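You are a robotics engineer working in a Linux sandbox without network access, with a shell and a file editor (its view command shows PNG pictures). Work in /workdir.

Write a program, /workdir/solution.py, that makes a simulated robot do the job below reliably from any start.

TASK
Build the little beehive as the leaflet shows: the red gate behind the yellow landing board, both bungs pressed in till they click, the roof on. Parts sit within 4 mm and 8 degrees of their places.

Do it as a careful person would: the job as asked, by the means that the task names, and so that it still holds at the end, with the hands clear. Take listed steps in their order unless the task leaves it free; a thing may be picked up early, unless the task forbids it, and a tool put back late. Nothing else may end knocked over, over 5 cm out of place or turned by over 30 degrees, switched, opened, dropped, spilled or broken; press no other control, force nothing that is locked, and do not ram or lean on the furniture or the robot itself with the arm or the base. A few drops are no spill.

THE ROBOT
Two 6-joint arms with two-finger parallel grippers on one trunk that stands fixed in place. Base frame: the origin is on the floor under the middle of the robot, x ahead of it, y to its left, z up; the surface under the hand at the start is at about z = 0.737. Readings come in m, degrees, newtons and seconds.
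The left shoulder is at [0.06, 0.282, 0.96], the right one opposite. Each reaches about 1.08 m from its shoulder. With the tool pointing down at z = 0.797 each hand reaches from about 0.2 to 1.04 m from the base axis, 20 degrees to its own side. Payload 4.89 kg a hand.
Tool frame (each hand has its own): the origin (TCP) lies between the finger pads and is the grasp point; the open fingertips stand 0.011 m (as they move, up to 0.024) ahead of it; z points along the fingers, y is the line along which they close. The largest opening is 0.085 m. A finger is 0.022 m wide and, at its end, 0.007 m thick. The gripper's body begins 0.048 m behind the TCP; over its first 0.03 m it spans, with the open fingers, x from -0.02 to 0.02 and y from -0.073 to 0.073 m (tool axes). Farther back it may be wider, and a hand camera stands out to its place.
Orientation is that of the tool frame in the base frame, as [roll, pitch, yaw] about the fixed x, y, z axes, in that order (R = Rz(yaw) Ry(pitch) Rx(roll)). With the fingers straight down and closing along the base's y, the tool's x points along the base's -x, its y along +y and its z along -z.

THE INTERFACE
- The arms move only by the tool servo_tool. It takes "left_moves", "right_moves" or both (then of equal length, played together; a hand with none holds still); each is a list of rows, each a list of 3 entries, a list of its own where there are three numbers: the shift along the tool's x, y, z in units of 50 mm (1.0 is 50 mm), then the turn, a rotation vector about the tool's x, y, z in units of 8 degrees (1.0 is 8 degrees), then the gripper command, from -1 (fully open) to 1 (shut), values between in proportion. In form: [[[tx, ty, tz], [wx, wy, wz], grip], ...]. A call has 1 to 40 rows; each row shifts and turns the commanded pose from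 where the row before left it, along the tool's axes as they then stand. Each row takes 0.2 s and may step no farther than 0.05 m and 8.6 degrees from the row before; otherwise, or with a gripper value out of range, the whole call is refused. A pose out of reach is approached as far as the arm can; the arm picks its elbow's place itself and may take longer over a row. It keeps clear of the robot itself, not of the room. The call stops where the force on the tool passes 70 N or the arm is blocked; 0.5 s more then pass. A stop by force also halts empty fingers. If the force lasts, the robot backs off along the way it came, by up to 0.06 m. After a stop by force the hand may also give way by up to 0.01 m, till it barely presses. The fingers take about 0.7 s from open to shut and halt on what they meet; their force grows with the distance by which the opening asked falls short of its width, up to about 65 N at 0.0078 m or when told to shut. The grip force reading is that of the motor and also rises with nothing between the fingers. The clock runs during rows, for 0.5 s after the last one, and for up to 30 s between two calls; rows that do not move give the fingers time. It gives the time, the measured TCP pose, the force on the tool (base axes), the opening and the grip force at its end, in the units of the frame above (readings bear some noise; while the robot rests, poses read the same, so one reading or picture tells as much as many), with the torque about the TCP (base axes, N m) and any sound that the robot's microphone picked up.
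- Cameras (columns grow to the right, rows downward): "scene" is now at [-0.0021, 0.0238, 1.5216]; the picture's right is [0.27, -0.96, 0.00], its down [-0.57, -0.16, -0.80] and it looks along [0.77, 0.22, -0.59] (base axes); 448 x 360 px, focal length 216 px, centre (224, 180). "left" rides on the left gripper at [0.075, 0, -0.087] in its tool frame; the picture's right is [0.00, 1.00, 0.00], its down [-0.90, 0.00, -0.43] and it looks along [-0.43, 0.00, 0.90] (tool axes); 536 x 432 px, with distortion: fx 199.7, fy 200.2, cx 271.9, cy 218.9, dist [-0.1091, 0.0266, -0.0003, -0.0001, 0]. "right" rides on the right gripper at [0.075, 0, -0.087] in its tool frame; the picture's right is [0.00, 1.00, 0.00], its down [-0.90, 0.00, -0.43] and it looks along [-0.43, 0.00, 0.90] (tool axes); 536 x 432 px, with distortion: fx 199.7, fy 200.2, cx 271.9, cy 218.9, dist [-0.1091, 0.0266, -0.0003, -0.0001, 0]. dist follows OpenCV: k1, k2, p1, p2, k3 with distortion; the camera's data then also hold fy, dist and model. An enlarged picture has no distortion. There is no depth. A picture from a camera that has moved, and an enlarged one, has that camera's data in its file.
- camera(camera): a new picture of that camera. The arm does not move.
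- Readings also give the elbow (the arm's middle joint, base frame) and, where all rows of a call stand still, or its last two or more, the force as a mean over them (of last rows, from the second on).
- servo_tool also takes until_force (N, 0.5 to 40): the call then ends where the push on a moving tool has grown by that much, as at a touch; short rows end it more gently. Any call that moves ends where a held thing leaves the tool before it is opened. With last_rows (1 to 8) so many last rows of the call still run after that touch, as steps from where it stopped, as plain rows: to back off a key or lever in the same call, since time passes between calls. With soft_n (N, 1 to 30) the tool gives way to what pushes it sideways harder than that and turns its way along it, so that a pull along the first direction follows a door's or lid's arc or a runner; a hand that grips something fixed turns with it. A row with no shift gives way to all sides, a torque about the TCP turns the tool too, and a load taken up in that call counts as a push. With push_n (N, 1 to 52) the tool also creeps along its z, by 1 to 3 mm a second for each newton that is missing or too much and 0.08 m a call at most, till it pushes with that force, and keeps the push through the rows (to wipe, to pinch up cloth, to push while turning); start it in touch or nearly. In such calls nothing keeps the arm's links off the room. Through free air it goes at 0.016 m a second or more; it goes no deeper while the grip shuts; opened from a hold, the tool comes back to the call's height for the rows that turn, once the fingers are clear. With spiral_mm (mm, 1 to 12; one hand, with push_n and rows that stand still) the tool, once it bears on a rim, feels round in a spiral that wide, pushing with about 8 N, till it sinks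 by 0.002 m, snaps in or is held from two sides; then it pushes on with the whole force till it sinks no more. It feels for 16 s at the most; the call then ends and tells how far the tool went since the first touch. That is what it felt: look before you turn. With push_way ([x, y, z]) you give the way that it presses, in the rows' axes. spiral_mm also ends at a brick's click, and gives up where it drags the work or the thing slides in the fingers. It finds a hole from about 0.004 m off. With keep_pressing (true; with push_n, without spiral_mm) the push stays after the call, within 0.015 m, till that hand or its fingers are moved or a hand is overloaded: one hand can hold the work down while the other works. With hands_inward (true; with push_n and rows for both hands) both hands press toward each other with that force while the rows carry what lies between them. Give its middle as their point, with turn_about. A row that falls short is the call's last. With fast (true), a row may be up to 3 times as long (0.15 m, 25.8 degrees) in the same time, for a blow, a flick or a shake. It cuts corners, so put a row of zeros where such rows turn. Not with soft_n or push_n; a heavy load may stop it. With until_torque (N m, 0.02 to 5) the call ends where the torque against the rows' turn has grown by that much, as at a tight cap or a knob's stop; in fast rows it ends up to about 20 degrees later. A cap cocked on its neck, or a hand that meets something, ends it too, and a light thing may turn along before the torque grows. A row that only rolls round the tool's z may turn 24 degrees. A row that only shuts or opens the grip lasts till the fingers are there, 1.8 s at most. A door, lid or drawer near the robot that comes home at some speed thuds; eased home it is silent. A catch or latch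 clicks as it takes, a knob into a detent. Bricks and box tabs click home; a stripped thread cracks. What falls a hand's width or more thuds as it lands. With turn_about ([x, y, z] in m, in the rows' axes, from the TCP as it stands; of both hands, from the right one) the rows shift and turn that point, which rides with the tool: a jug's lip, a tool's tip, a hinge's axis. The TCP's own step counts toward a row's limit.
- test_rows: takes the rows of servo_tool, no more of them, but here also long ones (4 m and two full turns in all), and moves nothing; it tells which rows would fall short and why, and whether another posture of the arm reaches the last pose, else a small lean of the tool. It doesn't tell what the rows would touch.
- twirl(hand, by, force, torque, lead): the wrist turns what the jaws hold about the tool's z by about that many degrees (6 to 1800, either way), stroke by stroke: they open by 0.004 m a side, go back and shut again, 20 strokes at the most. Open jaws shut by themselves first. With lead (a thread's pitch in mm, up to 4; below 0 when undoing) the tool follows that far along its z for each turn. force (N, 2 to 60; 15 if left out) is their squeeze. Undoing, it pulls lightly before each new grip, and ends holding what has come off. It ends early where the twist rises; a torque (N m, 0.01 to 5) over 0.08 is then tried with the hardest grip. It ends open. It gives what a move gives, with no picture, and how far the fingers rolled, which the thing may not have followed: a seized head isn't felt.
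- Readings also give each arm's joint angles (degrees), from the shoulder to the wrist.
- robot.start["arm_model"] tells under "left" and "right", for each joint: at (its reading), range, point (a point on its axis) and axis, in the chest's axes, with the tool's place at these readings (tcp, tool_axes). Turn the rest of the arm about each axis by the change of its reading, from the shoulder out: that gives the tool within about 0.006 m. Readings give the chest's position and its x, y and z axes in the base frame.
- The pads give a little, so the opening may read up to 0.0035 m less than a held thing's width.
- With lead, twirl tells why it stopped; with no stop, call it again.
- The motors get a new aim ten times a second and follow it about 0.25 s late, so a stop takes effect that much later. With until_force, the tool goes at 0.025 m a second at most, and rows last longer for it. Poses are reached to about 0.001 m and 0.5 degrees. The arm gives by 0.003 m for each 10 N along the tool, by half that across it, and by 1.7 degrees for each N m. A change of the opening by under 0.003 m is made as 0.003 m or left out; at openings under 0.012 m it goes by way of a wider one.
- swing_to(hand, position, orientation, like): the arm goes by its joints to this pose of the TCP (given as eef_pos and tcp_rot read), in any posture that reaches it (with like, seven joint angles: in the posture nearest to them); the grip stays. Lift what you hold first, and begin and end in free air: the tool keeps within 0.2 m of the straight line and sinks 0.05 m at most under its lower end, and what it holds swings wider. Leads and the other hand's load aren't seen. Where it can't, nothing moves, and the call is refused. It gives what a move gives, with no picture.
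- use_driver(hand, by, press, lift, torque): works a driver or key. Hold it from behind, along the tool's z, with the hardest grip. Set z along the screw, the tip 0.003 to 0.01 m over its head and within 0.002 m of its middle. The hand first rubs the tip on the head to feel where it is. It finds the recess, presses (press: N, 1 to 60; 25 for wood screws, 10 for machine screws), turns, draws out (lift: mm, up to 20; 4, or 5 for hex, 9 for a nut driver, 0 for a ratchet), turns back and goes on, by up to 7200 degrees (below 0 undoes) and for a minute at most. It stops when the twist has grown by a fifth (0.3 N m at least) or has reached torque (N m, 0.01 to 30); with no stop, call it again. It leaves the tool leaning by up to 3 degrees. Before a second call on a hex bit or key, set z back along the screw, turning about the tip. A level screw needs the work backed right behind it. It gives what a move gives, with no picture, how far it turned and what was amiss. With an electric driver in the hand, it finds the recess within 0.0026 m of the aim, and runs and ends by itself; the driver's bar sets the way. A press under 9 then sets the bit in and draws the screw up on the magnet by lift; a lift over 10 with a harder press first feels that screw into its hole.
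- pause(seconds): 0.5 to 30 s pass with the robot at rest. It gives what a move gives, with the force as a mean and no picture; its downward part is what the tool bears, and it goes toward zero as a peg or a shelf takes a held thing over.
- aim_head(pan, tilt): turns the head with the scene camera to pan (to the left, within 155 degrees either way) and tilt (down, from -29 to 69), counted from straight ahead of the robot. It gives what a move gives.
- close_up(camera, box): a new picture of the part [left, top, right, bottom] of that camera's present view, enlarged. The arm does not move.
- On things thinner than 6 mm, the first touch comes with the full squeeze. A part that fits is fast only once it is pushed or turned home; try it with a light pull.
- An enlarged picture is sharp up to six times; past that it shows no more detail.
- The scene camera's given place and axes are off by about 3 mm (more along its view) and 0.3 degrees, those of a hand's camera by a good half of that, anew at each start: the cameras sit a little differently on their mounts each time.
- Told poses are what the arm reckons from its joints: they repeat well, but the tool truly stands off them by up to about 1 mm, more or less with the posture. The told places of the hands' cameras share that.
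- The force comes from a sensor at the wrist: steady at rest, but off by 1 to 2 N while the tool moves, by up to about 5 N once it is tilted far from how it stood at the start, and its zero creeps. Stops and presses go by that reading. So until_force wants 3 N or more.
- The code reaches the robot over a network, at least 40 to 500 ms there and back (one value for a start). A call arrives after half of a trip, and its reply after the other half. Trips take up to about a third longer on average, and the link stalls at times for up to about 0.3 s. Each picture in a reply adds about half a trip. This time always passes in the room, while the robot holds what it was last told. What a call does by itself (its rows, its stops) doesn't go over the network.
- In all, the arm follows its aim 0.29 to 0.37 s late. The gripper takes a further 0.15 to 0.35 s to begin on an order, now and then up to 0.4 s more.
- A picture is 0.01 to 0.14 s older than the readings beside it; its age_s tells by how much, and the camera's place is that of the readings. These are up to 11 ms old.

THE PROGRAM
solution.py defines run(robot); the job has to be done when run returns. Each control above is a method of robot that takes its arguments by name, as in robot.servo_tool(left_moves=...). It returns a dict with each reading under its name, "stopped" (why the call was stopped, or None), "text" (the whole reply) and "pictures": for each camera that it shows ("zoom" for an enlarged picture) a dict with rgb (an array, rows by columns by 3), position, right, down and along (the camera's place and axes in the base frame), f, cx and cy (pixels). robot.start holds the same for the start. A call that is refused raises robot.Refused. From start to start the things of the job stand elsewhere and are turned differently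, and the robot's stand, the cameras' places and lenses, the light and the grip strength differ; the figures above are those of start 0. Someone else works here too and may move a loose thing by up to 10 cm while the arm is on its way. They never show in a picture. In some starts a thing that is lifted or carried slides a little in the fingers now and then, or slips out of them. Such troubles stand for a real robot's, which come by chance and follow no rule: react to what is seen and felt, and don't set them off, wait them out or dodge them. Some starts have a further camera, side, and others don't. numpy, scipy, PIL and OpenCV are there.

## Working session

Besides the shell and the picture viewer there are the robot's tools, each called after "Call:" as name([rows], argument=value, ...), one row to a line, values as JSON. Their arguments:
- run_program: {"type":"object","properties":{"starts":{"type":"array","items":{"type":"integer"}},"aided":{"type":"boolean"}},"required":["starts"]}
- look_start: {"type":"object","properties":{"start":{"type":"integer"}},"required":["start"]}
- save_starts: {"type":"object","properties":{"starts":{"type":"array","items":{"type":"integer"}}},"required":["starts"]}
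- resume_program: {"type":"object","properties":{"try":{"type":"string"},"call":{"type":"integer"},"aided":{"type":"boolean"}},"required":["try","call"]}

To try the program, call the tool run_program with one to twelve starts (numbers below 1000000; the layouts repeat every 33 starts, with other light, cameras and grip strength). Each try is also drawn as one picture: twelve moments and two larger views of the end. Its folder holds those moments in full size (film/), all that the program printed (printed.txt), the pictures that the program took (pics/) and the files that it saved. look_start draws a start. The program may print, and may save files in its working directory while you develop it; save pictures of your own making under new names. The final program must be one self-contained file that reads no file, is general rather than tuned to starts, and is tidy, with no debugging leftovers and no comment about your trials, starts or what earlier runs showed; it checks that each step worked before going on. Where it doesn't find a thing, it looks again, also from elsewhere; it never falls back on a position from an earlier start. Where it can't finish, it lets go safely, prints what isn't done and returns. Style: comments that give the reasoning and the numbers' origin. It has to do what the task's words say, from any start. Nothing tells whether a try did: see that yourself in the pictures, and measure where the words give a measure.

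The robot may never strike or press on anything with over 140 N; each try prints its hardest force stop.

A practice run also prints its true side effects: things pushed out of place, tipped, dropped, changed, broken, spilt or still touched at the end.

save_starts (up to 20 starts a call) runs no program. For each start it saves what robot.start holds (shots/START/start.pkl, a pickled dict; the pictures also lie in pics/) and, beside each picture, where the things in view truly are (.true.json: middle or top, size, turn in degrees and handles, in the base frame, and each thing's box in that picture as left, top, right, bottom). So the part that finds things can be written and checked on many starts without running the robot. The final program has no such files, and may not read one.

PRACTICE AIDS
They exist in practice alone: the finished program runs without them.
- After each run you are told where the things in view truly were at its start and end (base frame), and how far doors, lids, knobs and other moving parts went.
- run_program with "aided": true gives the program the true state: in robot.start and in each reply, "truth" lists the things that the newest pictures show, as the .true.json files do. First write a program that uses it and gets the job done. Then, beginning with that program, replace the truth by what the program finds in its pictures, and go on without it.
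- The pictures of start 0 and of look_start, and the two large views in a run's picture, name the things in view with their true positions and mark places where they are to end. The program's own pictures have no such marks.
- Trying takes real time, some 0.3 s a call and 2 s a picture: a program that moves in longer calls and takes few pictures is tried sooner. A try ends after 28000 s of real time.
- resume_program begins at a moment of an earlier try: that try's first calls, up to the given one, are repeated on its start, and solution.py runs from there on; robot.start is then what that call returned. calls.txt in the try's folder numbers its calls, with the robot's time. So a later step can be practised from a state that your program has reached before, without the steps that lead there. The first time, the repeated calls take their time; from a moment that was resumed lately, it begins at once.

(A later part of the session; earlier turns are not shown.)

```bash
cd /workdir && cat src/60_robot* src/35_search*
```

```text
# ----------------------------------------------------------------------------
# The robot: cameras and arms
# ----------------------------------------------------------------------------

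class Setback(Exception):
    """A step did not work out; the job looks again and plans anew."""

    def __init__(self, why, lost=None):
        super().__init__(why)
        self.lost = lost  # a thing whose place is no longer known


def told_pose(picture):
    axes = np.c_[picture["right"], picture["down"], picture["along"]]
    return pose_of(Rotation.from_matrix(axes).as_matrix(), picture["position"])


class Camera:
    SHARPEST = 6  # enlargement past which no detail is gained

    def __init__(self, body, name, doubt, arm=None):
        picture = body.robot.start["pictures"][name]
        self.body, self.name, self.doubt, self.arm = body, name, doubt, arm
        self.size = np.array(picture["rgb"].shape[1::-1])
        self.f, self.centre = picture["f"], np.array([picture["cx"], picture["cy"]])
        self.k1, self.k2 = picture.get("dist", (0, 0))[:2]
        self.mount = inverse(self.holder) @ told_pose(picture)

    @property
    def holder(self):
        return self.arm.pose if self.arm else np.eye(4)

    @property
    def pose(self):
        return self.holder @ self.mount

    def adopt(self, view, doubt):
        """Take over the corrected pose of a view that was taken from where the camera is now."""
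        self.mount, self.doubt = inverse(self.holder) @ view.pose, doubt

    def pixels(self, points):
        local = apply(inverse(self.pose), points)
        flat = local[:, :2] / np.maximum(local[:, 2:], 0.02)
        r2 = np.minimum(dots(flat, flat), 4)[:, None]
        return np.clip(flat * (1 + self.k1 * r2 + self.k2 * r2 ** 2) * self.f + self.centre, 0, self.size)

    def look(self, points, tiles=1):
        """An enlarged view that holds the points, put together from tiles x tiles pictures."""
        pixels = self.pixels(points)
        low, high = pixels.min(0), pixels.max(0)
        share = np.clip(1.1 * ((high - low) / self.size).max(), tiles / self.SHARPEST, 1)
        size = (share * self.size / tiles).astype(int)
        corner = np.clip((low + high - tiles * size) / 2, 0, self.size - tiles * size).astype(int)
        first, *rest = (self._enlarge(corner + size * tile, size) for tile in np.ndindex(tiles, tiles))
        height, width = first["rgb"].shape[:2]
        whole = cv2.copyMakeBorder(first["rgb"], 0, (tiles - 1) * height, 0, (tiles - 1) * width, cv2.BORDER_CONSTANT)
        for picture in rest:
            k = first["f"] / picture["f"]  # with a distorting lens the tiles come at different scales
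            warp = np.array([[k, 0, first["cx"] - k * picture["cx"]], [0, k, first["cy"] - k * picture["cy"]]])
            cv2.warpAffine(picture["rgb"], warp, whole.shape[1::-1], whole, borderMode=cv2.BORDER_TRANSPARENT)
        view = View(dict(first, rgb=whole), self.pose, self.doubt.copy(), self.body.visible_parts(self.arm))
        view.arms, view.own = [(a.pose, a.opening) for a in self.body.arms], self.body.arms.index(self.arm) if self.arm else None  #D
        return view

    def _enlarge(self, corner, size):
        edges = [int(v) for v in (*corner, *(corner + size))]
        return self.body.robot.close_up(camera=self.name, box=edges)["pictures"]["zoom"]


@functools.lru_cache(maxsize=None)
def rod_shape(length, radius):
    return Shape([Solid(circle(0, 0, -radius, radius, 8), circle(0, 0, length + radius, radius, 8), "white")],
                 [block(both(radius), both(radius), (-radius, length + radius))], with_edges=False)


class Arm:
    def __init__(self, body, side):
        self.body, self.side = body, side
        start = body.robot.start
        self.linkage = Linkage(np.add(start["chest position"], start["arm_model"][side]["point"][0]))
        self.outward = np.sign(self.linkage.base[1])
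        # Parked here, the arm hides nothing of the table from the head and leaves the other arm room.
        self.parking = shift(0.5, 0.55 * self.outward, 1.17) @ turn("y", 180)
        self.held = self.hold = self.width = None  # the part in the fingers, its pose in the tool frame, its width
        self.bias = np.zeros(6)  # the step from the told pose to where the pictures put the tool
        self.asked = WIDEST
        self.read(start)
        self.camera = Camera(body, side, spread(2, 2, 0.2, 0.2), self)

    def read(self, reply):
        self.told = pose_of(Rotation.from_euler("xyz", reply[self.side + "_tcp_rot"], degrees=True).as_matrix(),
                            reply[self.side + "_eef_pos"])
        self.force = np.array(reply[self.side + "_force"])
        self.opening = float(np.clip(reply[self.side + "_grip_width"], 0, WIDEST))
        self.rebias(self.bias)

    def rebias(self, bias):
        self.bias = bias
        self.pose = nudge(bias, self.told[:3, 3]) @ self.told
        if self.held:
            self.held.pose = self.pose @ self.hold

    def locate(self, view):
        """Take the tool's pose, and with it the hold, from a fitted view of its camera."""
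        pose = view.pose @ inverse(self.camera.mount)
        if self.held:
            self.hold = inverse(pose) @ self.held.pose
        self.rebias(step_between(self.told, pose, self.told[:3, 3]))

    def take(self, part, grasp):
        self.held, self.hold, self.width = part, inverse(grasp), self.opening
        part.carrier, part.pose = self, self.pose @ self.hold

    def calibrate_camera(self, rng):
        """The camera sits up to 3 mm off its told place; the fingertips in its picture show by how much."""
        tips = Thing("fingertips", fingertips_shape(self.opening), self.pose)
        view = self.camera.look(tips.corners)
        view.robot_parts = []
        align_view(view, [tips], [], 1.7, rng)
        refine([([tips], spread(0.05, 0.05, 0.01, 0.01))], [view], [], (0.6, 0.4, 0.3, 0.2))
        note('tips', self.side, agreement([tips], [view], []), (inverse(self.pose) @ view.pose)[:3, 3] * 1000); snap('tips', [view], [tips])  #D
        if agreement([tips], [view], [])[0] > 0.4:
            self.camera.adopt(view, spread(1, 1, 0.2, 0.2))

    def hand(self, pose=None):
        return Thing("hand", hand_shape(round(self.opening / MM)), self.pose if pose is None else pose)

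    def limbs(self, pose=None):
        return [Thing("link", rod_shape(round(np.linalg.norm(b - a) / MM), round(radius / MM)),
                      pose_of(frame_along(b - a), a))
                for a, b, radius in self.linkage.links(self.pose if pose is None else pose)]

    def follow(self, poses, rest=0, **options):
        """Lead the tool through the poses, then let it rest for some rows. Returns why it stopped early, or None.

        Rows count from the measured pose, so that the arm's steady sag does not add up.
        """
        told = np.array([nudge(-self.bias, T[:3, 3]) @ T for T in (self.pose, *poses)])
        grip = float(1 - 2 * self.asked / WIDEST)
        rows = [[(T[:3, 3] / 0.05).tolist(), (Rotation.from_matrix(T[:3, :3]).as_rotvec(degrees=True) / 8).tolist(), grip]
                for T in inverse(told[:-1]) @ told[1:]] + [[[0, 0, 0], [0, 0, 0], grip]] * rest
        for first in range(0, len(rows), 40):
            reply = self.body.robot.servo_tool(**{self.side + "_moves": rows[first:first + 40]}, **options)
            self.body.hear(reply)
            moved(self, poses, len(rows), options, reply)  #D
            if self.held and self.opening < 0.5 * self.width:
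                part, self.held = self.held, None
                raise Setback(f"the {part.name} slipped out of the fingers", part)
            if reply["stopped"]:
                return reply["stopped"]
        return None

    def glide(self, target, stride=15 * MM, **options):
        return self.follow(line(self.pose, target, stride), rest=1, **options)

    def settle(self, target, point):
        """Go to a pose close by so that a point (tool frame) comes as near to its place as it can.

        The arm moves in whole millimetres and half degrees. So it is turned
        first, and what the turn leaves at the point is made up by whole steps.
        """
        for _ in range(3):
            far, angle = apart(self.pose, target)
            if far > 2 * MM or angle > 0.35:
                self.glide(target, 4 * MM)
        for _ in range(2):
            miss = (apply(target, point) - apply(self.pose, point)) / MM
            if np.abs(miss[:2]).max() > 0.55:
                self.glide(shift(*np.rint(miss) * MM) @ self.pose)

    def set_fingers(self, opening):
        self.asked = float(np.clip(opening, 0, WIDEST))
        self.follow([], rest=3)


class Body:
    """The robot's arms and cameras."""

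    def __init__(self, robot):
        self.robot, self.clicks = robot, 0
        self.arms = [Arm(self, "left"), Arm(self, "right")]
        self.head = Camera(self, "scene", spread(4, 4, 0.35, 0.35))

    def hear(self, reply):
        for arm in self.arms:
            arm.read(reply)
        self.clicks += any(word in reply["text"] for word in ("snap", "click"))

    def other(self, arm):
        return self.arms[arm is self.arms[0]]

    def visible_parts(self, seen_from):
        """The parts of the robot that may hide something from a hand's camera, or from the head's."""
        return [part for arm in self.arms for part in [arm.hand()] + ([] if arm is seen_from else arm.limbs())]


# ----------------------------------------------------------------------------
# Searching: things are found anywhere on the table by their colours and edges
# ----------------------------------------------------------------------------

class Table:
    CELL = 5 * MM

    def __init__(self, view, height):
        """The top is made up of the large patches of the colour that is commonest in front of the robot."""
        self.height = height
        x, y = np.meshgrid(np.arange(0.2, 1.5, self.CELL), np.arange(-0.9, 1.1, self.CELL))
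        pixels = view.project(np.stack([x, y, np.full_like(x, height)], -1))[0]
        tint = sample(view.tints, pixels)
        ahead = tint[(np.abs(x - 0.75) < 0.25) & (np.abs(y - 0.1) < 0.5)]
        likes = np.linalg.norm(ahead[::37, None] - ahead[::11], axis=2) < 0.05
        same = (np.linalg.norm(tint - ahead[::37][likes.sum(1).argmax()], axis=2) < 0.17) & view.inside(pixels, 0)
        labels = ndimage.label(ndimage.binary_opening(same, iterations=4))[0]
        areas = np.bincount(labels.ravel(), labels.ravel() > 0)
        top = areas[labels] >= 0.1 * areas.max()
        middle, size, yaw = cv2.minAreaRect(np.float32(np.c_[x[top], y[top]] / MM))
        self.thing = Thing("table", Shape([box(both(size[0] / 2), both(size[1] / 2), (-30, 0), "dark")],
                                          [block(both(size[0] / 2 + 5), both(size[1] / 2 + 5), (-90, 0))]),
                           shift(z=height) @ place(*middle, 0, yaw))

    def margins(self, points):
        """How far points lie inside the top's edges."""
        return (self.thing.shape.high - np.abs(apply(inverse(self.thing.pose), points)))[..., :2].min(-1)

    def scatter(self, count, rng):
        return apply(self.thing.pose, rng.uniform(-1, 1, (count, 3)) * self.thing.shape.high)


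class Evidence:
    """Maps of one view for the search: where each colour is, and where edges run in each direction."""

    WAYS = 12
    UNKNOWN = 0.35  # the worth of a pixel that something else explains, or that is out of view

    def __init__(self, view, others, table=None):
        self.view, self.others, self.maps = view, others, {}
        bare = self._cover(table.thing, "dark") if table else np.zeros(view.rgb.shape[:2], bool)
        if bare.any():  # a greyish top would pass for a white part
            tints = view.tints[bare]
            likes = np.linalg.norm(tints[::len(tints) // 200 + 1, None] - tints[::len(tints) // 2000 + 1], axis=2) < 0.04
            bare &= np.linalg.norm(view.tints - tints[::len(tints) // 200 + 1][likes.sum(1).argmax()], axis=2) < 0.06
        self.taken = {colour: bare.copy() for colour in COLOURS}
        for thing in [*others, *view.robot_parts]:
            motley = thing.name == "leaflet" or thing in view.robot_parts
            for own in {solid.colour for solid in thing.shape.solids}:
                explained = self._cover(thing, own) & (motley or view.colour_map(own) > 0.3)
                for colour in COLOURS:
                    if (colour, own) != ("yellow", "wood"):  # a comb would pass for wood, but not wood for a comb
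                        self.taken[colour] |= explained

    def _cover(self, thing, colour):
        mask = np.zeros(self.view.rgb.shape[:2], np.uint8)
        for solid in thing.shape.solids:
            pixels, depth = self.view.project(apply(thing.pose, solid.corners))
            if solid.colour == colour and depth.min() > 5 * MM:
                cv2.fillConvexPoly(mask, cv2.convexHull(np.rint(pixels).astype(np.int32)), 1)
        return cv2.dilate(mask, np.ones((3, 3))) > 0

    def edges(self):
        dy, dx = np.gradient(self.view.tones, axis=(0, 1))
        xx, xy, yy = (cv2.GaussianBlur(dots(a, b), (0, 0), 0.7) for a, b in ((dx, dx), (dx, dy), (dy, dy)))
        maps = []
        for angle in np.arange(self.WAYS) * np.pi / self.WAYS:
            c, s = np.float32([np.cos(angle), np.sin(angle)])
            lengthwise = c * c * xx + 2 * c * s * xy + s * s * yy
            clean = np.maximum(xx + yy - 10 * lengthwise, 0)  # nothing is left of edges over 18 degrees off
            maps.append(clean / (clean + 0.35 ** 2))
        for o in outlines(self.others, [self.view], ()):  # the edges of known things speak for nothing else
            runs = o.normals[:, ::-1] * [-1, 1]
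            ways = np.rint(np.arctan2(runs[:, 1], runs[:, 0]) * self.WAYS / np.pi).astype(int)
            halves = runs * (o.lengths * o.scale / 2)[:, None]
            for a, b, way in zip(np.int32(o.pixels - halves).tolist(), np.int32(o.pixels + halves).tolist(), ways):
                for near in (way - 1, way, way + 1):
                    cv2.line(maps[near % self.WAYS], a, b, 0.2, 4)
        return maps

    def layers(self, blur):
        """(colour maps, edge maps, pixels in a cell), blurred by so many pixels and with a border."""
        cell = max(1, int(blur / 1.5))
        size = (self.view.width // cell, self.view.height // cell)
        reach = np.ones((1 + 2 * int(0.8 * blur),) * 2)

        def soften(image, width, border):
            small = cv2.resize(image[:size[1] * cell, :size[0] * cell], size, interpolation=cv2.INTER_AREA)
            return np.pad(cv2.GaussianBlur(small, (0, 0), width / cell), 1, constant_values=border)

        if blur not in self.maps:
            self.maps[blur] = (
                np.array([soften(np.where(taken, self.UNKNOWN, self.view.colour_map(colour)), 0.7 * blur, self.UNKNOWN)
                          for colour, taken in self.taken.items()]),
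                np.array([soften(cv2.dilate(edges, reach), 0.6 * blur, self.UNKNOWN) for edges in self.edges]), cell)
        return self.maps[blur]


class Looks:
    """What things that stand together show from each direction: points on their faces and on their edges."""

    COUNT = 64
    _turns = np.arange(300) * np.pi * (3 - np.sqrt(5))  # the golden angle spreads directions evenly
    _heights = np.linspace(-0.997, 0.997, 300)
    DIRECTIONS = np.c_[np.sqrt(1 - _heights ** 2) * np.cos(_turns), np.sqrt(1 - _heights ** 2) * np.sin(_turns), _heights]

    def __init__(self, things, rng):
        back = inverse(things[0].pose)
        self.things = [Thing(t.name, t.shape, back @ t.pose) for t in things]
        corners = np.vstack([t.corners for t in self.things])
        self.corners = corners[ConvexHull(corners).vertices]
        self.middle = (corners.min(0) + corners.max(0)) / 2
        self.radius = np.linalg.norm(corners - self.middle, axis=1).max()
        self.rng = rng
        # Per direction and sample: a face point, its colour, an edge point, and a point 1 mm along that edge.
        self.samples = np.full((len(self.DIRECTIONS), self.COUNT, 10), np.nan, np.float32)
        self.breadths = np.zeros(len(self.DIRECTIONS))

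    def _learn(self, direction):
        eye = self.middle + 0.8 * self.DIRECTIONS[direction]
        view = View({"rgb": np.zeros((32, 32, 3)), "f": 10, "cx": 16, "cy": 16},
                    pose_of(frame_along(self.middle - eye), eye), None)
        faces, colours = face_points(self.things, eye, (), self.rng)
        found = outlines(self.things, [view], ())
        points = np.vstack([o.points for o in found])
        ahead = points + MM * np.vstack([o.thing.shape.tangents[o.index] @ o.thing.pose[:3, :3].T for o in found])
        shares = np.cumsum(np.concatenate([o.weights * np.sqrt(o.lengths) for o in found]))
        picks = np.searchsorted(shares, (np.arange(self.COUNT) + 0.5) / self.COUNT * shares[-1])
        self.samples[direction] = np.c_[np.resize(np.c_[faces, colours], (self.COUNT, 4)), points[picks], ahead[picks]]
        self.breadths[direction] = ConvexHull(self.corners @ view.pose[:3, :2]).volume / self.radius ** 2

    def scores(self, turns, middles, evidence, tolerance):
        """For each guess: how well one view suits it. Seen edge on, a board suits any line, so that counts less."""
        view = evidence.view
        to_eye = np.einsum("ni,nij->nj", view.eye - middles, turns)
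        directions = (to_eye @ self.DIRECTIONS.T).argmax(1)
        for direction in np.unique(directions):
            if np.isnan(self.samples[direction, 0, 0]):
                self._learn(direction)
        blur = tolerance * view.f / np.median(np.linalg.norm(to_eye, axis=1))
        colours, edges, cell = evidence.layers(1.5 ** round(np.log(np.clip(blur, 1, 25)) / np.log(1.5)))
        axes = np.float32(turns.transpose(0, 2, 1) @ view.pose[:3, :3])
        origins = np.float32((middles - turns @ self.middle - view.eye) @ view.pose[:3, :3])[:, None]

        def project(points):
            local = points @ axes + origins
            return local[..., :2] / np.maximum(local[..., 2:], 0.01) * np.float32(view.f)

        def read(maps, layer, pixels):
            column, row = (np.clip((pixels[..., i] + (view.centre[i] + 0.5)) / cell + 1, 0, maps.shape[2 - i] - 1).astype(int)
                           for i in (0, 1))
            return maps[layer.astype(int) % len(maps), row, column].mean(1)

        samples = self.samples[directions]
        on_edges = project(samples[..., 4:7])
        run = project(samples[..., 7:]) - on_edges
        ways = np.rint(np.arctan2(run[..., 1], run[..., 0]) * evidence.WAYS / np.pi)
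        return (read(colours, samples[..., 3], project(samples[..., :3])) * (0.1 + 0.9 * read(edges, ways, on_edges))
                * np.minimum(self.breadths[directions], 1) ** 0.5)


def face_points(things, eye, others, rng, rays=900):
    """Points that the eye sees of the things' faces, with the numbers of their colours."""
    corners = np.vstack([t.corners for t in things])
    middle = (corners.min(0) + corners.max(0)) / 2
    axes = frame_along(middle - eye)
    local = (corners - eye) @ axes
    flat = local[:, :2] / np.maximum(local[:, 2:], 0.03)
    aims = eye + np.c_[rng.uniform(flat.min(0), flat.max(0), (rays, 2)), np.ones(rays)] @ axes.T
    entries = np.hstack([t.shape.entries(apply(inverse(t.pose), eye), apply(inverse(t.pose), aims)) for t in things])
    colours = np.array([COLOURS.index(solid.colour) for t in things for solid in t.shape.solids])[entries.argmin(1)]
    seen = np.isfinite(entries.min(1))
    points = eye + (aims - eye) * np.where(seen, entries.min(1), 1)[:, None]
    for other in others:
        if other not in things:
            back = inverse(other.pose)
            seen &= ~other.shape.hides(apply(back, eye), apply(back, points))
    return points[seen], colours[seen]


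def colour_share(things, views, others):
    """The share of the things' visible faces that has their colour in the pictures."""
    suits = []
    for view in views:
        points, colours = face_points(things, view.eye, [*others, *view.robot_parts], np.random.default_rng(0))
        pixels = view.project(points)[0]
        for colour in np.unique(colours):
            column, row = np.rint(pixels[(colours == colour) & view.inside(pixels, 0)]).astype(int).T
            suits += list(likeness(view.rgb[row, column], COLOURS[colour]))
    return np.mean(suits) if suits else 0.0


def guesses(things, views, others, table, rng, fallen, near):
    """The likeliest poses of things that stand on the table as one body, or lie any way up if fallen.

    Thousands of random guesses are scored; the best breed nearby ones, while
    the maps that they are scored on get sharper.
    """
    looks = Looks(things, rng)
    evidence = [Evidence(view, others, table) for view in views]
    perched = fallen and len(views) > 1  # it takes two views to tell that a thing lies on top of another
    middles = table.scatter(1000000 if perched else 200000, rng)
    if near is not None:
        middles = middles[np.argsort(np.linalg.norm(middles - near, axis=1))[:len(middles) // 10]]  # some 18 cm round it
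    if perched:
        middles[:, 2] += rng.uniform(0, 0.2, len(middles))
    else:
        middles[:, 2] += 15 * MM if fallen else looks.middle[2] - looks.corners[:, 2].min()
    wanted = {solid.colour for thing in things for solid in thing.shape.solids}
    promise = np.ones(len(middles))
    for each in evidence:
        colour = np.max([each.view.colour_map(c) * ~each.taken[c] for c in wanted], axis=0)
        pixels, depth = each.view.project(middles)
        seen = each.view.inside(pixels, 0)
        if seen.any():
            width = 1 + 2 * int(0.25 * looks.radius * each.view.f / np.median(depth[seen]))
            shares = cv2.blur(colour, (width, width))[tuple(pixels[seen, ::-1].astype(int).T)]
            promise[seen] *= 1 + (10 if perched else 1e4) * shares ** 2
    count = 18000 if perched else 8100
    middles = middles[rng.choice(len(middles), count, p=promise / promise.sum())]
    turns = Rotation.from_rotvec(rng.uniform(0, 2 * np.pi, (count, 1)) * UP).as_matrix()
    if fallen:
        turns = turns @ rng.choice(things[0].shape.rests, count)
        turns[::2] = Rotation.from_quat(rng.normal(size=(count // 2, 4))).as_matrix()  # it may lean on something
        turns[::3] = Rotation.from_rotvec(rng.normal(0, 0.4, (count // 3, 3))).as_matrix() @ things[0].pose[:3, :3]
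    tilting = np.array([fallen, fallen, 1.0])
    for tolerance in np.geomspace(min(0.12 * looks.radius, 12 * MM), 1.5 * MM, 8 if fallen else 6):
        resting = table.height - (turns[:, 2] @ (looks.corners - looks.middle).T).min(1)
        middles[:, 2] = np.maximum(middles[:, 2], resting) if perched else resting
        scores = sum(looks.scores(turns, middles, each, tolerance) for each in evidence) * (table.margins(middles) > 0)
        order = np.argsort(-scores)[:3000]
        turns, middles = turns[order], middles[order]
        # One guess is kept for each neighbourhood, so that a wrong favourite cannot crowd out the rest.
        marks = np.c_[middles, turns.reshape(-1, 9) * looks.radius / 2]
        kept, left = [], np.arange(len(marks))
        while len(left) and len(kept) < 100:
            kept.append(left[0])
            left = left[np.linalg.norm(marks[left] - marks[left[0]], axis=1) > max(2.5 * tolerance, 10 * MM)]
        best = [pose_of(R, p - R @ looks.middle) for R, p in zip(turns[kept], middles[kept])]
        parents = np.repeat(kept, np.linspace(60, 15, len(kept)).astype(int))
        steps = rng.normal(size=(len(parents), 6)) * 1.3 * tolerance * (np.diff(parents, prepend=-1) == 0)[:, None]
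        turns = Rotation.from_rotvec(steps[:, 3:] * tilting * 1.5 / looks.radius).as_matrix() @ turns[parents]
        middles = middles[parents] + steps[:, :3]
    return best


def intrusion(thing, others):
    """The share of a thing's edges that lies inside other things."""
    shape = thing.shape
    points = apply(thing.pose, shape.points - MM * unit(shape.normals_a + shape.normals_b))
    return np.any([other.shape.holds(apply(inverse(other.pose), points)) for other in others], axis=0).mean()


# quality: from 0 to 1, how well edges and colours suit; weight: the same, grown by how much there is to see
Fit = collections.namedtuple("Fit", "quality weight pose")


def best_of(things, poses, views, others, doubt, rng):
    """Fit things from each of some first guesses, and return the best fit."""
    fits = []
    for pose in poses:
        put(things, pose)
        align(things, views, others, doubt, rng)
        refine([(things, doubt)], views, others, (2.0, 1.2, 0.8), fixed_views=True)
        share, length = agreement(things, views, others)
        quality = share * ramp(length, 0, 1.5 * things[0].shape.radius) * colour_share(things, views, others)
        quality *= ramp(intrusion(things[0], set(others) - set(things)), 0.5, 0.2)
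        fits.append(Fit(quality, quality ** 2 * length, things[0].pose))
    note('search', things[0].name, [(round(float(f.quality), 2), round(float(f.weight), 2)) for f in fits])  #D
    return max(fits, key=lambda fit: fit.weight)


def twins(shape, pose):
    """The other poses in which a board would fill nearly the same space: turned over, and turned round if it is square."""
    turns = [turn(axis, 180) for axis in "xyz"]
    _, width, height = shape.high - shape.low
    if abs(width - height) < 15 * MM:
        turns += [turn("x", 90), turn("x", -90)]
    return [pose @ shift(z=shape.middle[2]) @ T @ shift(z=-shape.middle[2]) for T in turns]


def search(things, views, others, table, rng, fallen=False, near=None):
    """The best fit of things that stand on the table, or that have fallen."""
    doubt = spread(3, 3, 4, 4) if fallen else spread(3, 0.05, 0.02, 2)
    fit = best_of(things, guesses(things, views, others, table, rng, fallen, near)[:6], views, others, doubt, rng)
    return best_of(things, [fit.pose, *twins(things[0].shape, fit.pose)], views, others, doubt, rng) if fallen else fit


def search_in_hand(part, tool, views, others, rng):
    """The like for a part that has slid or swung between the pads of a tool."""
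    looks = Looks([part], rng)
    slides = np.arange(-24, 25, 3) * MM
    poses = np.array([tool @ shift(x, 0, z) for x in slides for z in slides])[:, None] @ np.array(
        [turn("y", angle) @ inverse(tool) @ part.pose for angle in range(-60, 61, 3)])
    poses = poses.reshape(-1, 4, 4)
    scores = sum(looks.scores(poses[:, :3, :3], poses[:, :3] @ np.r_[looks.middle, 1], Evidence(view, others), 2.5 * MM)
                 for view in views)
    return best_of([part], poses[np.argsort(-scores)[[0, 3, 10, 30]]], views, others, spread(2, 2, 2, 2), rng)
```

```bash
cd /workdir && cat src/20_parts* src/50_grasps*; cat dev/drops.py; cat dev/ed.py; cat dev/fl.sh
```

```text
# ----------------------------------------------------------------------------
# The kit. Sizes in millimetres, measured from close-ups of the parts. Every
# part has its axes as in the finished hive: x along it (the feeder at +x),
# the landing board toward -y, z up.
# ----------------------------------------------------------------------------

SIGNS = (-1, 1)
FRAME_NOTCHES = (-87, -56, -25, 6, 37)
EXCLUDER_NOTCH, FEEDER_NOTCH = 57.8, 81.2
GATE_X = -40
BUNG_X = 75
FLOOR_TOP, POST_TOP, PIN_TOP = 18, 133, 142
CROWN_TOP = 7.8


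def floor_shape():
    solids = [box(both(128), both(75), (3.8, FLOOR_TOP), "cedar"), box(both(118), both(65), (0, 3.8), "cedar"),
              box((GATE_X - 45, GATE_X + 45), (-105, -75), (8, FLOOR_TOP), "yellow", 1.5)]
    blocks = [block(both(128), both(75), (0, FLOOR_TOP)), block((GATE_X - 45, GATE_X + 45), (-105, -75), (8, FLOOR_TOP))]
    for i, j in itertools.product(SIGNS, SIGNS):
        # A post is a core and three lips, which leave a groove for each of two walls.
        for x, y in (((106, 128), (53, 75)), ((100, 106), (66.5, 75)),
                     ((100, 108.5), (47, 55.5)), ((119.5, 128), (47, 53))):
            solids.append(box(i * np.array(x), j * np.array(y), (FLOOR_TOP, POST_TOP), "cedar"))
        pin = i * 117, j * 64
        solids.append(Solid(circle(*pin, POST_TOP, 3.1, 8), circle(*pin, PIN_TOP, 2, 8), "wood"))
        blocks += [block((i * 100, i * 128), (j * 47, j * 75), (FLOOR_TOP, POST_TOP)),
                   block((pin[0] - 3, pin[0] + 3), (pin[1] - 3, pin[1] + 3), (POST_TOP, PIN_TOP))]
    return Shape(solids, blocks)


def eased(half, top):
    """A board's outline with its two lower corners cut off."""
    return [(-half + 2, 0), (half - 2, 0), (half, 5), (half, top), (-half, top), (-half, 5)]


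def end_wall_shape():
    return Shape([prism(eased(52, 115), "x", -5, 5, "pale")], [block(both(5), both(52), (0, 115))])


def long_wall_shape(numbered):
    solids = [prism(eased(105, 102), "y", -5, 5, "pale")]
    blocks = [block(both(105), both(5), (0, 102))]
    notches = [(x, 8.7) for x in FRAME_NOTCHES] + [(EXCLUDER_NOTCH, 3.7), (FEEDER_NOTCH, 8.7)]
    starts, ends = [-105] + [x + half for x, half in notches], [x - half for x, half in notches] + [105]
    for a, b in zip(starts, ends):
        right = [(b, 115)] if b == 105 else [(b, 112), (b - 3, 115)]
        left = [(a, 115)] if a == -105 else [(a + 3, 115), (a, 112)]
        solids.append(prism([(a, 102), (b, 102)] + right + left, "y", -5, 5, "pale"))
        blocks.append(block((a, b), both(5), (102, 115)))
    if numbered:  # the two rails that the gate runs in
        for i in SIGNS:
            solids += [box((GATE_X + i * 22.5, GATE_X + i * 28), (-10.1, -5), (17, 60), "steel", 0.5),
                       box((GATE_X + i * 18, GATE_X + i * 28), (-13.1, -10.1), (17, 60), "steel", 0.5)]
            blocks.append(block((GATE_X + i * 18, GATE_X + i * 28), (-13.1, -5), (17, 60)))
    return Shape(solids, blocks)


def gate_shape():
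    return Shape([prism(eased(22, 90), "y", -2, 2, "red"), box(both(6), (-19.7, -2), (71.5, 89), "red", 2.0)],
                 [block(both(22), both(2), (0, 90)), block(both(6), (-20, -2), (71, 89))])


def frame_shape():
    """Hanging parts have their origin in their top face."""
    bars = [(both(8), both(65.5), (-12, 0)), (both(5), both(43), (-98, -92.5))]
    bars += [(both(8), (j * 43, j * 54.5), (-98, -12)) for j in SIGNS]
    comb = both(1.5), both(43), (-92.5, -12)
    return Shape([box(*bar, "wood", 0.5) for bar in bars] + [box(*comb, "yellow")], [block(*sizes) for sizes in (*bars, comb)])


def excluder_shape():
    return Shape([box(both(3), both(65.5), (-12, 0), "white", 0.5), box(both(1.5), both(54), (-110, -12), "white", 0.5)],
                 [block(both(3), both(65.5), (-12, 0)), block(both(1.5), both(54), (-110, -12))])


def feeder_shape():
    half = [(17, -44.8), (17, 44.8), (15.8, 46), (-15.8, 46)]
    solids = [prism(half + [(-x, -y) for x, y in half], "z", -98, 0, "green")]
    for j in SIGNS:
        solids += [box(both(8), (j * 46, j * 65.5), (-12, 0), "green", 0.5),
                   box(both(8), (j * 46, j * 54.5), (-32, -12), "green", 0.5)]
    return Shape(solids, [block(both(17), both(46), (-98, 0)), block(both(8), both(65.5), (-12, 0)),
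                          block(both(8), both(54.5), (-32, -12))])


def crown_shape():
    holes = [(i * 117, j * 64, 3.8) for i in SIGNS for j in SIGNS] + [(i * BUNG_X, 0, 11.3) for i in SIGNS]
    return Shape([box(both(128), both(75), (0, CROWN_TOP), "wood"), box(both(35), both(7), (CROWN_TOP, 24), "cedar", 1.5)],
                 [block(both(128), both(75), (0, CROWN_TOP)), block(both(35), both(7), (CROWN_TOP, 24))],
                 [(x, y, z, radius, facing) for x, y, radius in holes for z, facing in ((CROWN_TOP, 1), (0, -1))])


def bung_shape():
    return Shape([Solid(circle(0, 0, 7.8, 15.85, 24), circle(0, 0, 20, 15.85, 24), "cork"),
                  Solid(circle(0, 0, 0, 9.8, 12), circle(0, 0, 7.8, 11, 12), "cork")],
                 [(turn("z", a) @ shift(z=10 * MM), np.array([14.8, 6.2, 10]) * MM) for a in (0, 45, 90, 135)])


def roof_shape():
    solids = [prism([(-82, 0), (82, 0), (82, 36.5), (0, 63.4), (-82, 36.5)], "x", -134.7, 134.7, "white"),
              box(both(143), both(8), (66, 83), "white", 1.5)]
    blocks = [block(both(135), both(82), (0, 37)), block(both(143), both(8), (66, 83))]
    for j in SIGNS:
        solids.append(prism([(0, 63.4), (j * 93, 33), (j * 94, 37.3), (0, 68.2)], "x", -143, 143, "maroon"))
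        blocks.append((shift(0, j * 45 * MM, 46 * MM) @ turn("x", -j * 18), np.array([143, 50, 7]) * MM))
    return Shape(solids, blocks)


def wall_rack_shape():
    solids = [box(both(125), both(57), (0, 8), "wood", 1.0)]
    solids += [box(both(125), (y - 3, y + 3), (8, 24), "wood", 1.0) for y in (-53.5, -36.5, -8.5, 8.5, 36.5, 53.5)]
    return Shape(solids, [block(both(125), both(57), (0, 24))])


RACK_NOTCHES = (-102, -68, -34, 0, 34, 66, 106)  # five frames, the excluder, the feeder


def frame_rack_shape():
    solids = [box((-124, 136), both(66), (0, 8), "wood", 0.5)]
    blocks = [block((-124, 136), both(66), (0, 8))]
    halves = [9.3] * 5 + [4.5, 9.3]
    starts = [-124] + [x + half for x, half in zip(RACK_NOTCHES, halves)]
    ends = [x - half for x, half in zip(RACK_NOTCHES, halves)] + [136]
    for j in SIGNS:
        y = j * 56, j * 66
        solids.append(box((-124, 136), y, (92, 114), "wood"))
        solids += [box(x, y, (114, 122), "wood") for x in zip(starts, ends)]
        solids += [box(x, y, (8, 92), "wood", 0.5) for x in ((-124, -112), (124, 136))]
        blocks += [block((-124, 136), y, (92, 122)), block((-124, -112), y, (8, 92)), block((124, 136), y, (8, 92))]
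    return Shape(solids, blocks)


def stand_shape():
    solids = [box(both(30), both(25), (0, 5), "wood", 0.5), box(both(30), both(8), (5, 8), "wood", 0.5)]
    solids += [box(both(30), (j * 2.5, j * 8), (8, 36), "wood", 0.5) for j in SIGNS]
    return Shape(solids, [block(both(30), both(25), (0, 5)), block(both(30), both(8), (5, 36))])


def leaflet_shape():
    """An A3 card that leans back by 30 degrees on a foot."""
    card = prism([(0, 0), (2, 0), (157, 262), (155, 262)], "x", -211, 211, "white")
    return Shape([card], [(shift(0, 81 * MM, 131 * MM) @ turn("x", -30.6), np.array([216, 10, 160]) * MM),
                          block(both(216), (0, 170), (0, 5))])


def place(x=0.0, y=0.0, z=0.0, yaw=0.0):
    return shift(x * MM, y * MM, z * MM) @ turn("z", yaw)


# ----------------------------------------------------------------------------
# How each kind of part can be held, and where it belongs
# ----------------------------------------------------------------------------

def pinch(closing, tip, lean, width, cost):
    """Two grasps (camera on either side) as (tool pose in the part's frame, width, cost).

    The fingers close along a level direction (`closing`, degrees from x). The
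    middle of their tips is at `tip`: (along the closing direction, across it,
    height) in millimetres. They come from above, leaning toward +across.
    """
    T = (turn("z", closing) @ place(*tip) @ turn("x", 180 - lean) @ shift(z=-tip_reach(width * MM)))
    return [(T @ turn("z", roll), width * MM, cost) for roll in (90, -90)]


def lean_cost(lean):
    return (abs(lean) / 45) ** 2 if abs(lean) < 60 else 1.8 + (abs(lean) - 60) / 60


def edge_grasps(closing, width, half, bottom, top, depths, spots, under=True):
    """Grasps over the edges of an upright board; depths maps a grasp's depth to its cost."""
    grasps = []
    for (depth, cost), across, lean in itertools.product(depths.items(), spots, range(-60, 61, 15)):
        # Of a leaning pad, 22 mm wide with rounded corners, one corner goes deepest.
        height = top - depth + 8 * abs(np.sin(np.radians(lean)))
        grasps += pinch(closing, (0, across, height), lean, width, cost + lean_cost(lean) + (across / half) ** 2)
    depth = max(depths)
    for side, part, slant in itertools.product(SIGNS, (0.2, 0.45, 0.7), (-30, 0, 30)):
        lean = side * 90 + slant
        grasps += pinch(closing, (0, side * (half - depth), top + part * (bottom - top)), lean, width, 1.5 + lean_cost(lean))
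    for part, slant in itertools.product((-0.5, 0, 0.5) if under else (), (-30, 0, 30)):
        grasps += pinch(closing, (0, part * half, bottom + depth), 180 + slant, width, 4.0)
    return grasps


def span_grasps(closing, width, tips, leans, cost, along=0):
    return [g for tip in tips for lean in leans
            for g in pinch(closing, (along, *tip), lean, width, cost + lean_cost(lean - np.mean(leans)))]


def edge_pinches(part, rng):
    """Random tool poses (in a part's frame) that come down to one of its edges, and the widths that they span."""
    shape, count = part.shape, 60000
    rows, sides = rng.integers(len(shape.points), size=count), rng.integers(2, size=count)
    faces = np.array([shape.normals_a, shape.normals_b])
    y = faces[sides, rows]  # one pad goes on one of the two faces at an edge
    inward = unit(np.cross(y, np.cross(y, faces[1 - sides, rows])))
    leans = np.radians(rng.choice([-60, -45, -30, -15, 0, 0, 0, 15, 30, 45, 60], (count, 1)))
    z = np.cos(leans) * inward + np.sin(leans) * shape.tangents[rows]
    kept = np.flatnonzero(-z @ part.pose[2, :3] > rng.uniform(-0.1, 1, count))[:12000]  # steep ones are likelier
    edges, inward, y, z = shape.points[rows[kept]], inward[kept], y[kept], z[kept]
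    spans = np.arange(0, 72, 0.5) * MM  # the other pad goes on a face by which a line from there leaves the part
    inside = np.array([shape.holds(edges + 2 * MM * inward - (span + 0.25 * MM) * y) for span in spans])
    widths = spans[1 + ((inside[:-1] & ~inside[1:]) * rng.random(inside[1:].shape)).argmax(0)]
    x = np.cross(y, z)
    tcp = edges + rng.uniform(-9, 9, (len(x), 1)) * MM * x - widths[:, None] / 2 * y - tip_reach(widths)[:, None] * z
    poses = np.tile(np.eye(4), (len(x), 1, 1))
    poses[:, :3] = np.stack([x, y, z, tcp], -1)
    return poses, widths


def makeshift_grasps(part, around, rng):
    """Grasps over whichever edges a fallen part has free of the boxes around it, as (pose, width, cost)."""
    shape, grasps = part.shape, []
    poses, widths = edge_pinches(part, rng)
    pad = np.array(list(itertools.product(range(-10, 11, 2), [0], range(-25, 0, 2)))) * MM  # a point for each 4 mm^2
    for width in np.unique(widths[widths > 2.5 * MM]):
        left, hand = poses[widths == width][:2000], hand_shape(round(width / MM) + 3)
        for depth in (22, 16, 12, 8, 6, 4, 1):  # each goes as deep as it can
            tools = left @ shift(z=depth * MM)
            free = shape_gaps(hand, tools, (shape.block_poses, shape.block_halves), 2 * MM) > MM
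            free[free] = shape_gaps(hand, part.pose @ tools[free], around, 2 * MM) > 1.5 * MM
            left = left[~free]
            for tool in tools[free]:
                pads = np.array([apply(tool, pad + (0, j * (width / 2 - 0.5 * MM), tip_reach(width))) for j in SIGNS])
                touching = shape.holds(pads).all(0)
                if touching.sum() > 6:
                    lever = np.linalg.norm(pads[:, touching].mean((0, 1)) - shape.middle)
                    lean = 1 + part.pose[2] @ tool[:, 2]
                    grasps.append((tool, width, 2 + 10 / np.sqrt(touching.sum()) + lever / 0.1 + 2 * lean))
    return sorted(grasps, key=lambda grasp: grasp[2] + rng.uniform(0, 2))[:400]


HOVER = 30 * MM  # a part is brought this far above its guides; the posts' pins take 12 mm of that


class Kind:
    """What parts of one kind have in common.

    travel: how far above its seat the part first meets its guides.
    narrows: heights above the seat where it enters further guides.
    turns: the turns about z under which it looks and fits the same.
    passable: whether two hands have room on it at once.
    tight: whether it is a push fit, which binds as soon as it enters.
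    slide: how far above its seat it is guided well enough to be let go.
    before: how far in front of its seat it hovers, to keep off a wall behind it.
    """

    def __init__(self, shape, grasps, travel, narrows=(), turns=(0, 180), passable=True, tight=False, slide=13, before=0):
        self.shape, self.turns, self.passable, self.tight = shape, turns, passable, tight
        self.travel, self.slide = travel * MM, slide * MM
        self.hover = shift(0, -before * MM, self.travel + HOVER)
        self.narrows = [self.travel] + [n * MM for n in narrows]
        poses, widths, costs = (np.array(column) for column in zip(*grasps))
        free = np.zeros(len(poses), bool)
        for width in np.unique(widths):  # only the pads may touch the part
            rows = widths == width
            free[rows] = shape_gaps(hand_shape(round(width / MM) + 2), poses[rows],
                                    (shape.block_poses, shape.block_halves), 2 * MM) > 0.5 * MM
        self.grasps, self.widths, self.costs = poses[free], widths[free], costs[free]

    def blindness(self, grasps):
        """0 to 1: a hand's camera that stands right over the part cannot see how its lower end meets the guides."""
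        eyes = (grasps @ np.array([75 * MM, 0, -87 * MM, 1]))[:, :2]
        return ramp(np.maximum(self.shape.low[:2] - eyes, eyes - self.shape.high[:2]).max(1), 30 * MM, 10 * MM)


def kinds_of_parts():
    wall = {26: 0.0, 20: 0.4}
    # In the hive the outermost frame and the feeder leave the fingers little
    # room, so there are shallow grasps too.
    bar = {19: 0.0, 12: 0.5, 9: 1.0}
    slants = range(-45, 46, 15)
    long_grasps = edge_grasps(90, 10, 105, 0, 115, wall, (-86, -71, -47, -22, 0, 22, 41, 71, 86))
    # Held by two of its teeth, a long wall lets the hand lean across it, which adds much reach.
    long_grasps += [g for lean in (15, 30, 60) for side in SIGNS for g in pinch(
        0, (6, -side * 15, 110.4) if lean == 60 else (6, 0, 103.5 + lean / 10), side * lean, 44.6, 1.3 + lean_cost(lean))]
    bar_spots = range(-48, 49, 12)
    # At each lean the pads cover as much of the gate's knob as they can without touching its plate.
    tips = {45: (-24.5, 85), 30: (-22.2, 80), 15: (-19.2, 75), 0: (-15, 71),
            -15: (-13.7, 72), -30: (-12.7, 73), -45: (-11, 74), -60: (-8.7, 75)}
    knob = [g for lean, tip in tips.items() for g in pinch(0, (0, *tip), lean, 12, lean_cost(lean + 15) / 2)]
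    # A gate that lies is taken by its long edges, from whichever face is up; on edge, it is taken by its faces.
    heights = range(15, 76, 10)
    lying = [g for depth, cost in ((8, 2.0), (4, 2.5), (1, 3.2)) for side in SIGNS
             for g in span_grasps(0, 44, [(-side * depth, z) for z in heights], [side * 90 + s for s in slants], cost)]
    lying += [(T, width, cost + 1) for T, width, cost in edge_grasps(90, 4, 22, 0, 90, {19: 0.0}, ())]
    feeder = edge_grasps(0, 34, 47, -98, 0, {19: 0.0, 12: 0.5, 9: 1.0}, range(-32, 33, 8))
    posts = [g for closing in range(0, 360, 90) for side in SIGNS for lean in slants for g in pinch(
        closing, (61, side * 114, 108) if closing % 180 else (114, side * 61, 108), lean, 28, lean_cost(lean))]

    def by_handle(height, width, leans, weight, closings=(90,)):
        return [g for closing in closings for lean in leans for g in pinch(
            closing, (0, 0, height + 11 * abs(np.sin(np.radians(lean)))), lean, width, weight * lean_cost(lean))]

    return {
        "hive floor": Kind(floor_shape(), posts, 0),
        "end wall": Kind(end_wall_shape(), edge_grasps(0, 10, 52, 0, 115, wall, range(-36, 37, 9)), POST_TOP - FLOOR_TOP),
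        "plain long wall": Kind(long_wall_shape(False), long_grasps, POST_TOP - FLOOR_TOP, turns=(0,)),
        "numbered long wall": Kind(long_wall_shape(True), long_grasps, POST_TOP - FLOOR_TOP, turns=(0,)),
        "gate": Kind(gate_shape(), knob + lying, 60, turns=(0,), slide=22, before=12),
        "frame": Kind(frame_shape(), edge_grasps(0, 16, 54.5, -98, 0, bar, bar_spots, under=False), 99, (13,)),
        "excluder": Kind(excluder_shape(), edge_grasps(0, 6, 54, -110, 0, bar, bar_spots, under=False), 111, (13,)),
        "feeder": Kind(feeder_shape(), feeder, 99, (33, 13)),
        "crown board": Kind(crown_shape(), by_handle(9.5, 14, slants, 1), PIN_TOP - POST_TOP, passable=False),
        "bung": Kind(bung_shape(), by_handle(9, 31.7, (-30, -15, 0, 15, 30), 3, range(0, 180, 15)), CROWN_TOP,
                     turns=tuple(range(0, 360, 30)), passable=False, tight=True),
        "roof": Kind(roof_shape(), by_handle(68.5, 16, slants, 2), 26, passable=False),
    }


HANGING = FLOOR_TOP + 113.6  # a 12 mm bar in a notch whose bottom is 101.6 mm up the wall
ROOF_SEAT = 123.5  # its skirt reaches down past the crown board

# The leaflet's steps: (part, its pose in the hive, the parts that guide it there)
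STEPS = ([("end wall", place(i * 114, 0, FLOOR_TOP), ["hive floor"]) for i in SIGNS]
         + [("plain long wall", place(0, 61, FLOOR_TOP), ["hive floor"]),
            ("numbered long wall", place(0, -61, FLOOR_TOP), ["hive floor"]),
            ("gate", place(GATE_X, -68.5, FLOOR_TOP), ["numbered long wall"])]
         + [(name, place(x, 0, HANGING), ["plain long wall", "numbered long wall"])
            for name, x in zip(["frame"] * 5 + ["excluder", "feeder"], [*FRAME_NOTCHES, EXCLUDER_NOTCH, FEEDER_NOTCH])]
         + [("crown board", place(z=POST_TOP), ["hive floor"])]
         + [("bung", place(i * BUNG_X, 0, POST_TOP), ["crown board"]) for i in SIGNS]
         + [("roof", place(z=ROOF_SEAT), ["hive floor"])])

_run=run
class _Proxy:
    def __init__(s,r):
        s.r=r;s.job=None;s.todo=None
        s.rng=np.random.default_rng(int(abs(sum(r.start['left_eef_pos'])+r.start['pictures']['scene']['rgb'].mean())*1e4))
    def __getattr__(s,k):return getattr(s.r,k)
    def servo_tool(s,**k):
        key='left_moves' if 'left_moves' in k else 'right_moves';rows=k[key];arm=s.job.body.arms[key[0]=='r']
        if s.todo is not None and arm.held is s.todo and len(k)==1 and len(rows)>5:
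            s.todo=None;n=int(s.rng.integers(0,len(rows)-2));g=max(-1,float(1-2*(arm.width+.012)/WIDEST))
            note('DROP at row',n,'of',len(rows))
            s.r.servo_tool(**{key:rows[:n]+[[a,b,g] for a,b,_ in rows[n:n+1]]})
            s.r.servo_tool(**{key:[[[0,0,0],[0,0,0],g]]*3})
            s.r.servo_tool(**{key:[[[0,0,-.7],[0,0,0],g]]})
            return s.r.servo_tool(**{key:[[[0,0,0],[0,0,0],1]]*3})
        return s.r.servo_tool(**k)
ATTEMPTS=5
_lo,_lr=Job.look_over,Job.look_round
def look_over(self,p):
    self._n+=1
    if self._n<=2:_lo(self,p)
def look_round(self):
    self._n=0;_lr(self)
Job.look_over,Job.look_round=look_over,look_round
def run(robot):
    p=_Proxy(robot);job=p.job=Job(p);job.get_ready();job.persist(job.survey)
    for step in STEPS:
        note('=====',job.done,step[0]);part=job.room.assign(*step)
        p.todo=part if p.rng.random()<_PD[job.done] else None
        if p.todo:print('drop',job.done,step[0])
        try:job.persist(job.put_in,part)
        except Setback:
            print('FAILED',job.done);note('FAILED')
            if job.done<4 or job.done>11:break
            if part in job.room.unseen:
                job.room.unseen.discard(part);job.room.everything.remove(part);part.carrier=job.room.trunk
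        job.done+=1
    job.withdraw()
_PD=[.1,.1,.15,.15,.5,.1,.1,.3,.3,.5,.5,.5,.4,.4,.5,.6]
class Ed:
    def __init__(s,f): s.f='/workdir/src/'+f+'.py';s.s=open(s.f).read()
    def r(s,a,b,n=None):
        assert a in s.s,('missing',a)
        if n: assert s.s.count(a)==n,('count',s.s.count(a),a)
        s.s=s.s.replace(a,b);open(s.f,'w').write(s.s);return s
    def between(s,a,b,new):
        i=s.s.index(a);j=s.s.index(b,i+1) if b else len(s.s)
        s.s=s.s[:i]+new+s.s[j:];open(s.f,'w').write(s.s);return s
#!/bin/bash
grep -E "DROP|find |route|SETBACK|FAILED|stock|still" /workdir/runs/$1/log.txt | awk -v s="${2:-0}" -v e="${3:-99999}" '{split(substr($1,2),a,"|"); if(a[1]>=s && a[1]<=e)print}' | sed "s/|[0-9]*\]//; s/^\[//; s/ \[('\(.\)[a-z]*', '[^']*')/ \1/; s/, ('\(.\)[a-z]*', '[^']*')/\1/g; s/  */ /g; s/SETBACK the/!/" | grep -v "slipped out" | cut -c1-110 | tr '\n' ';'; echo
```

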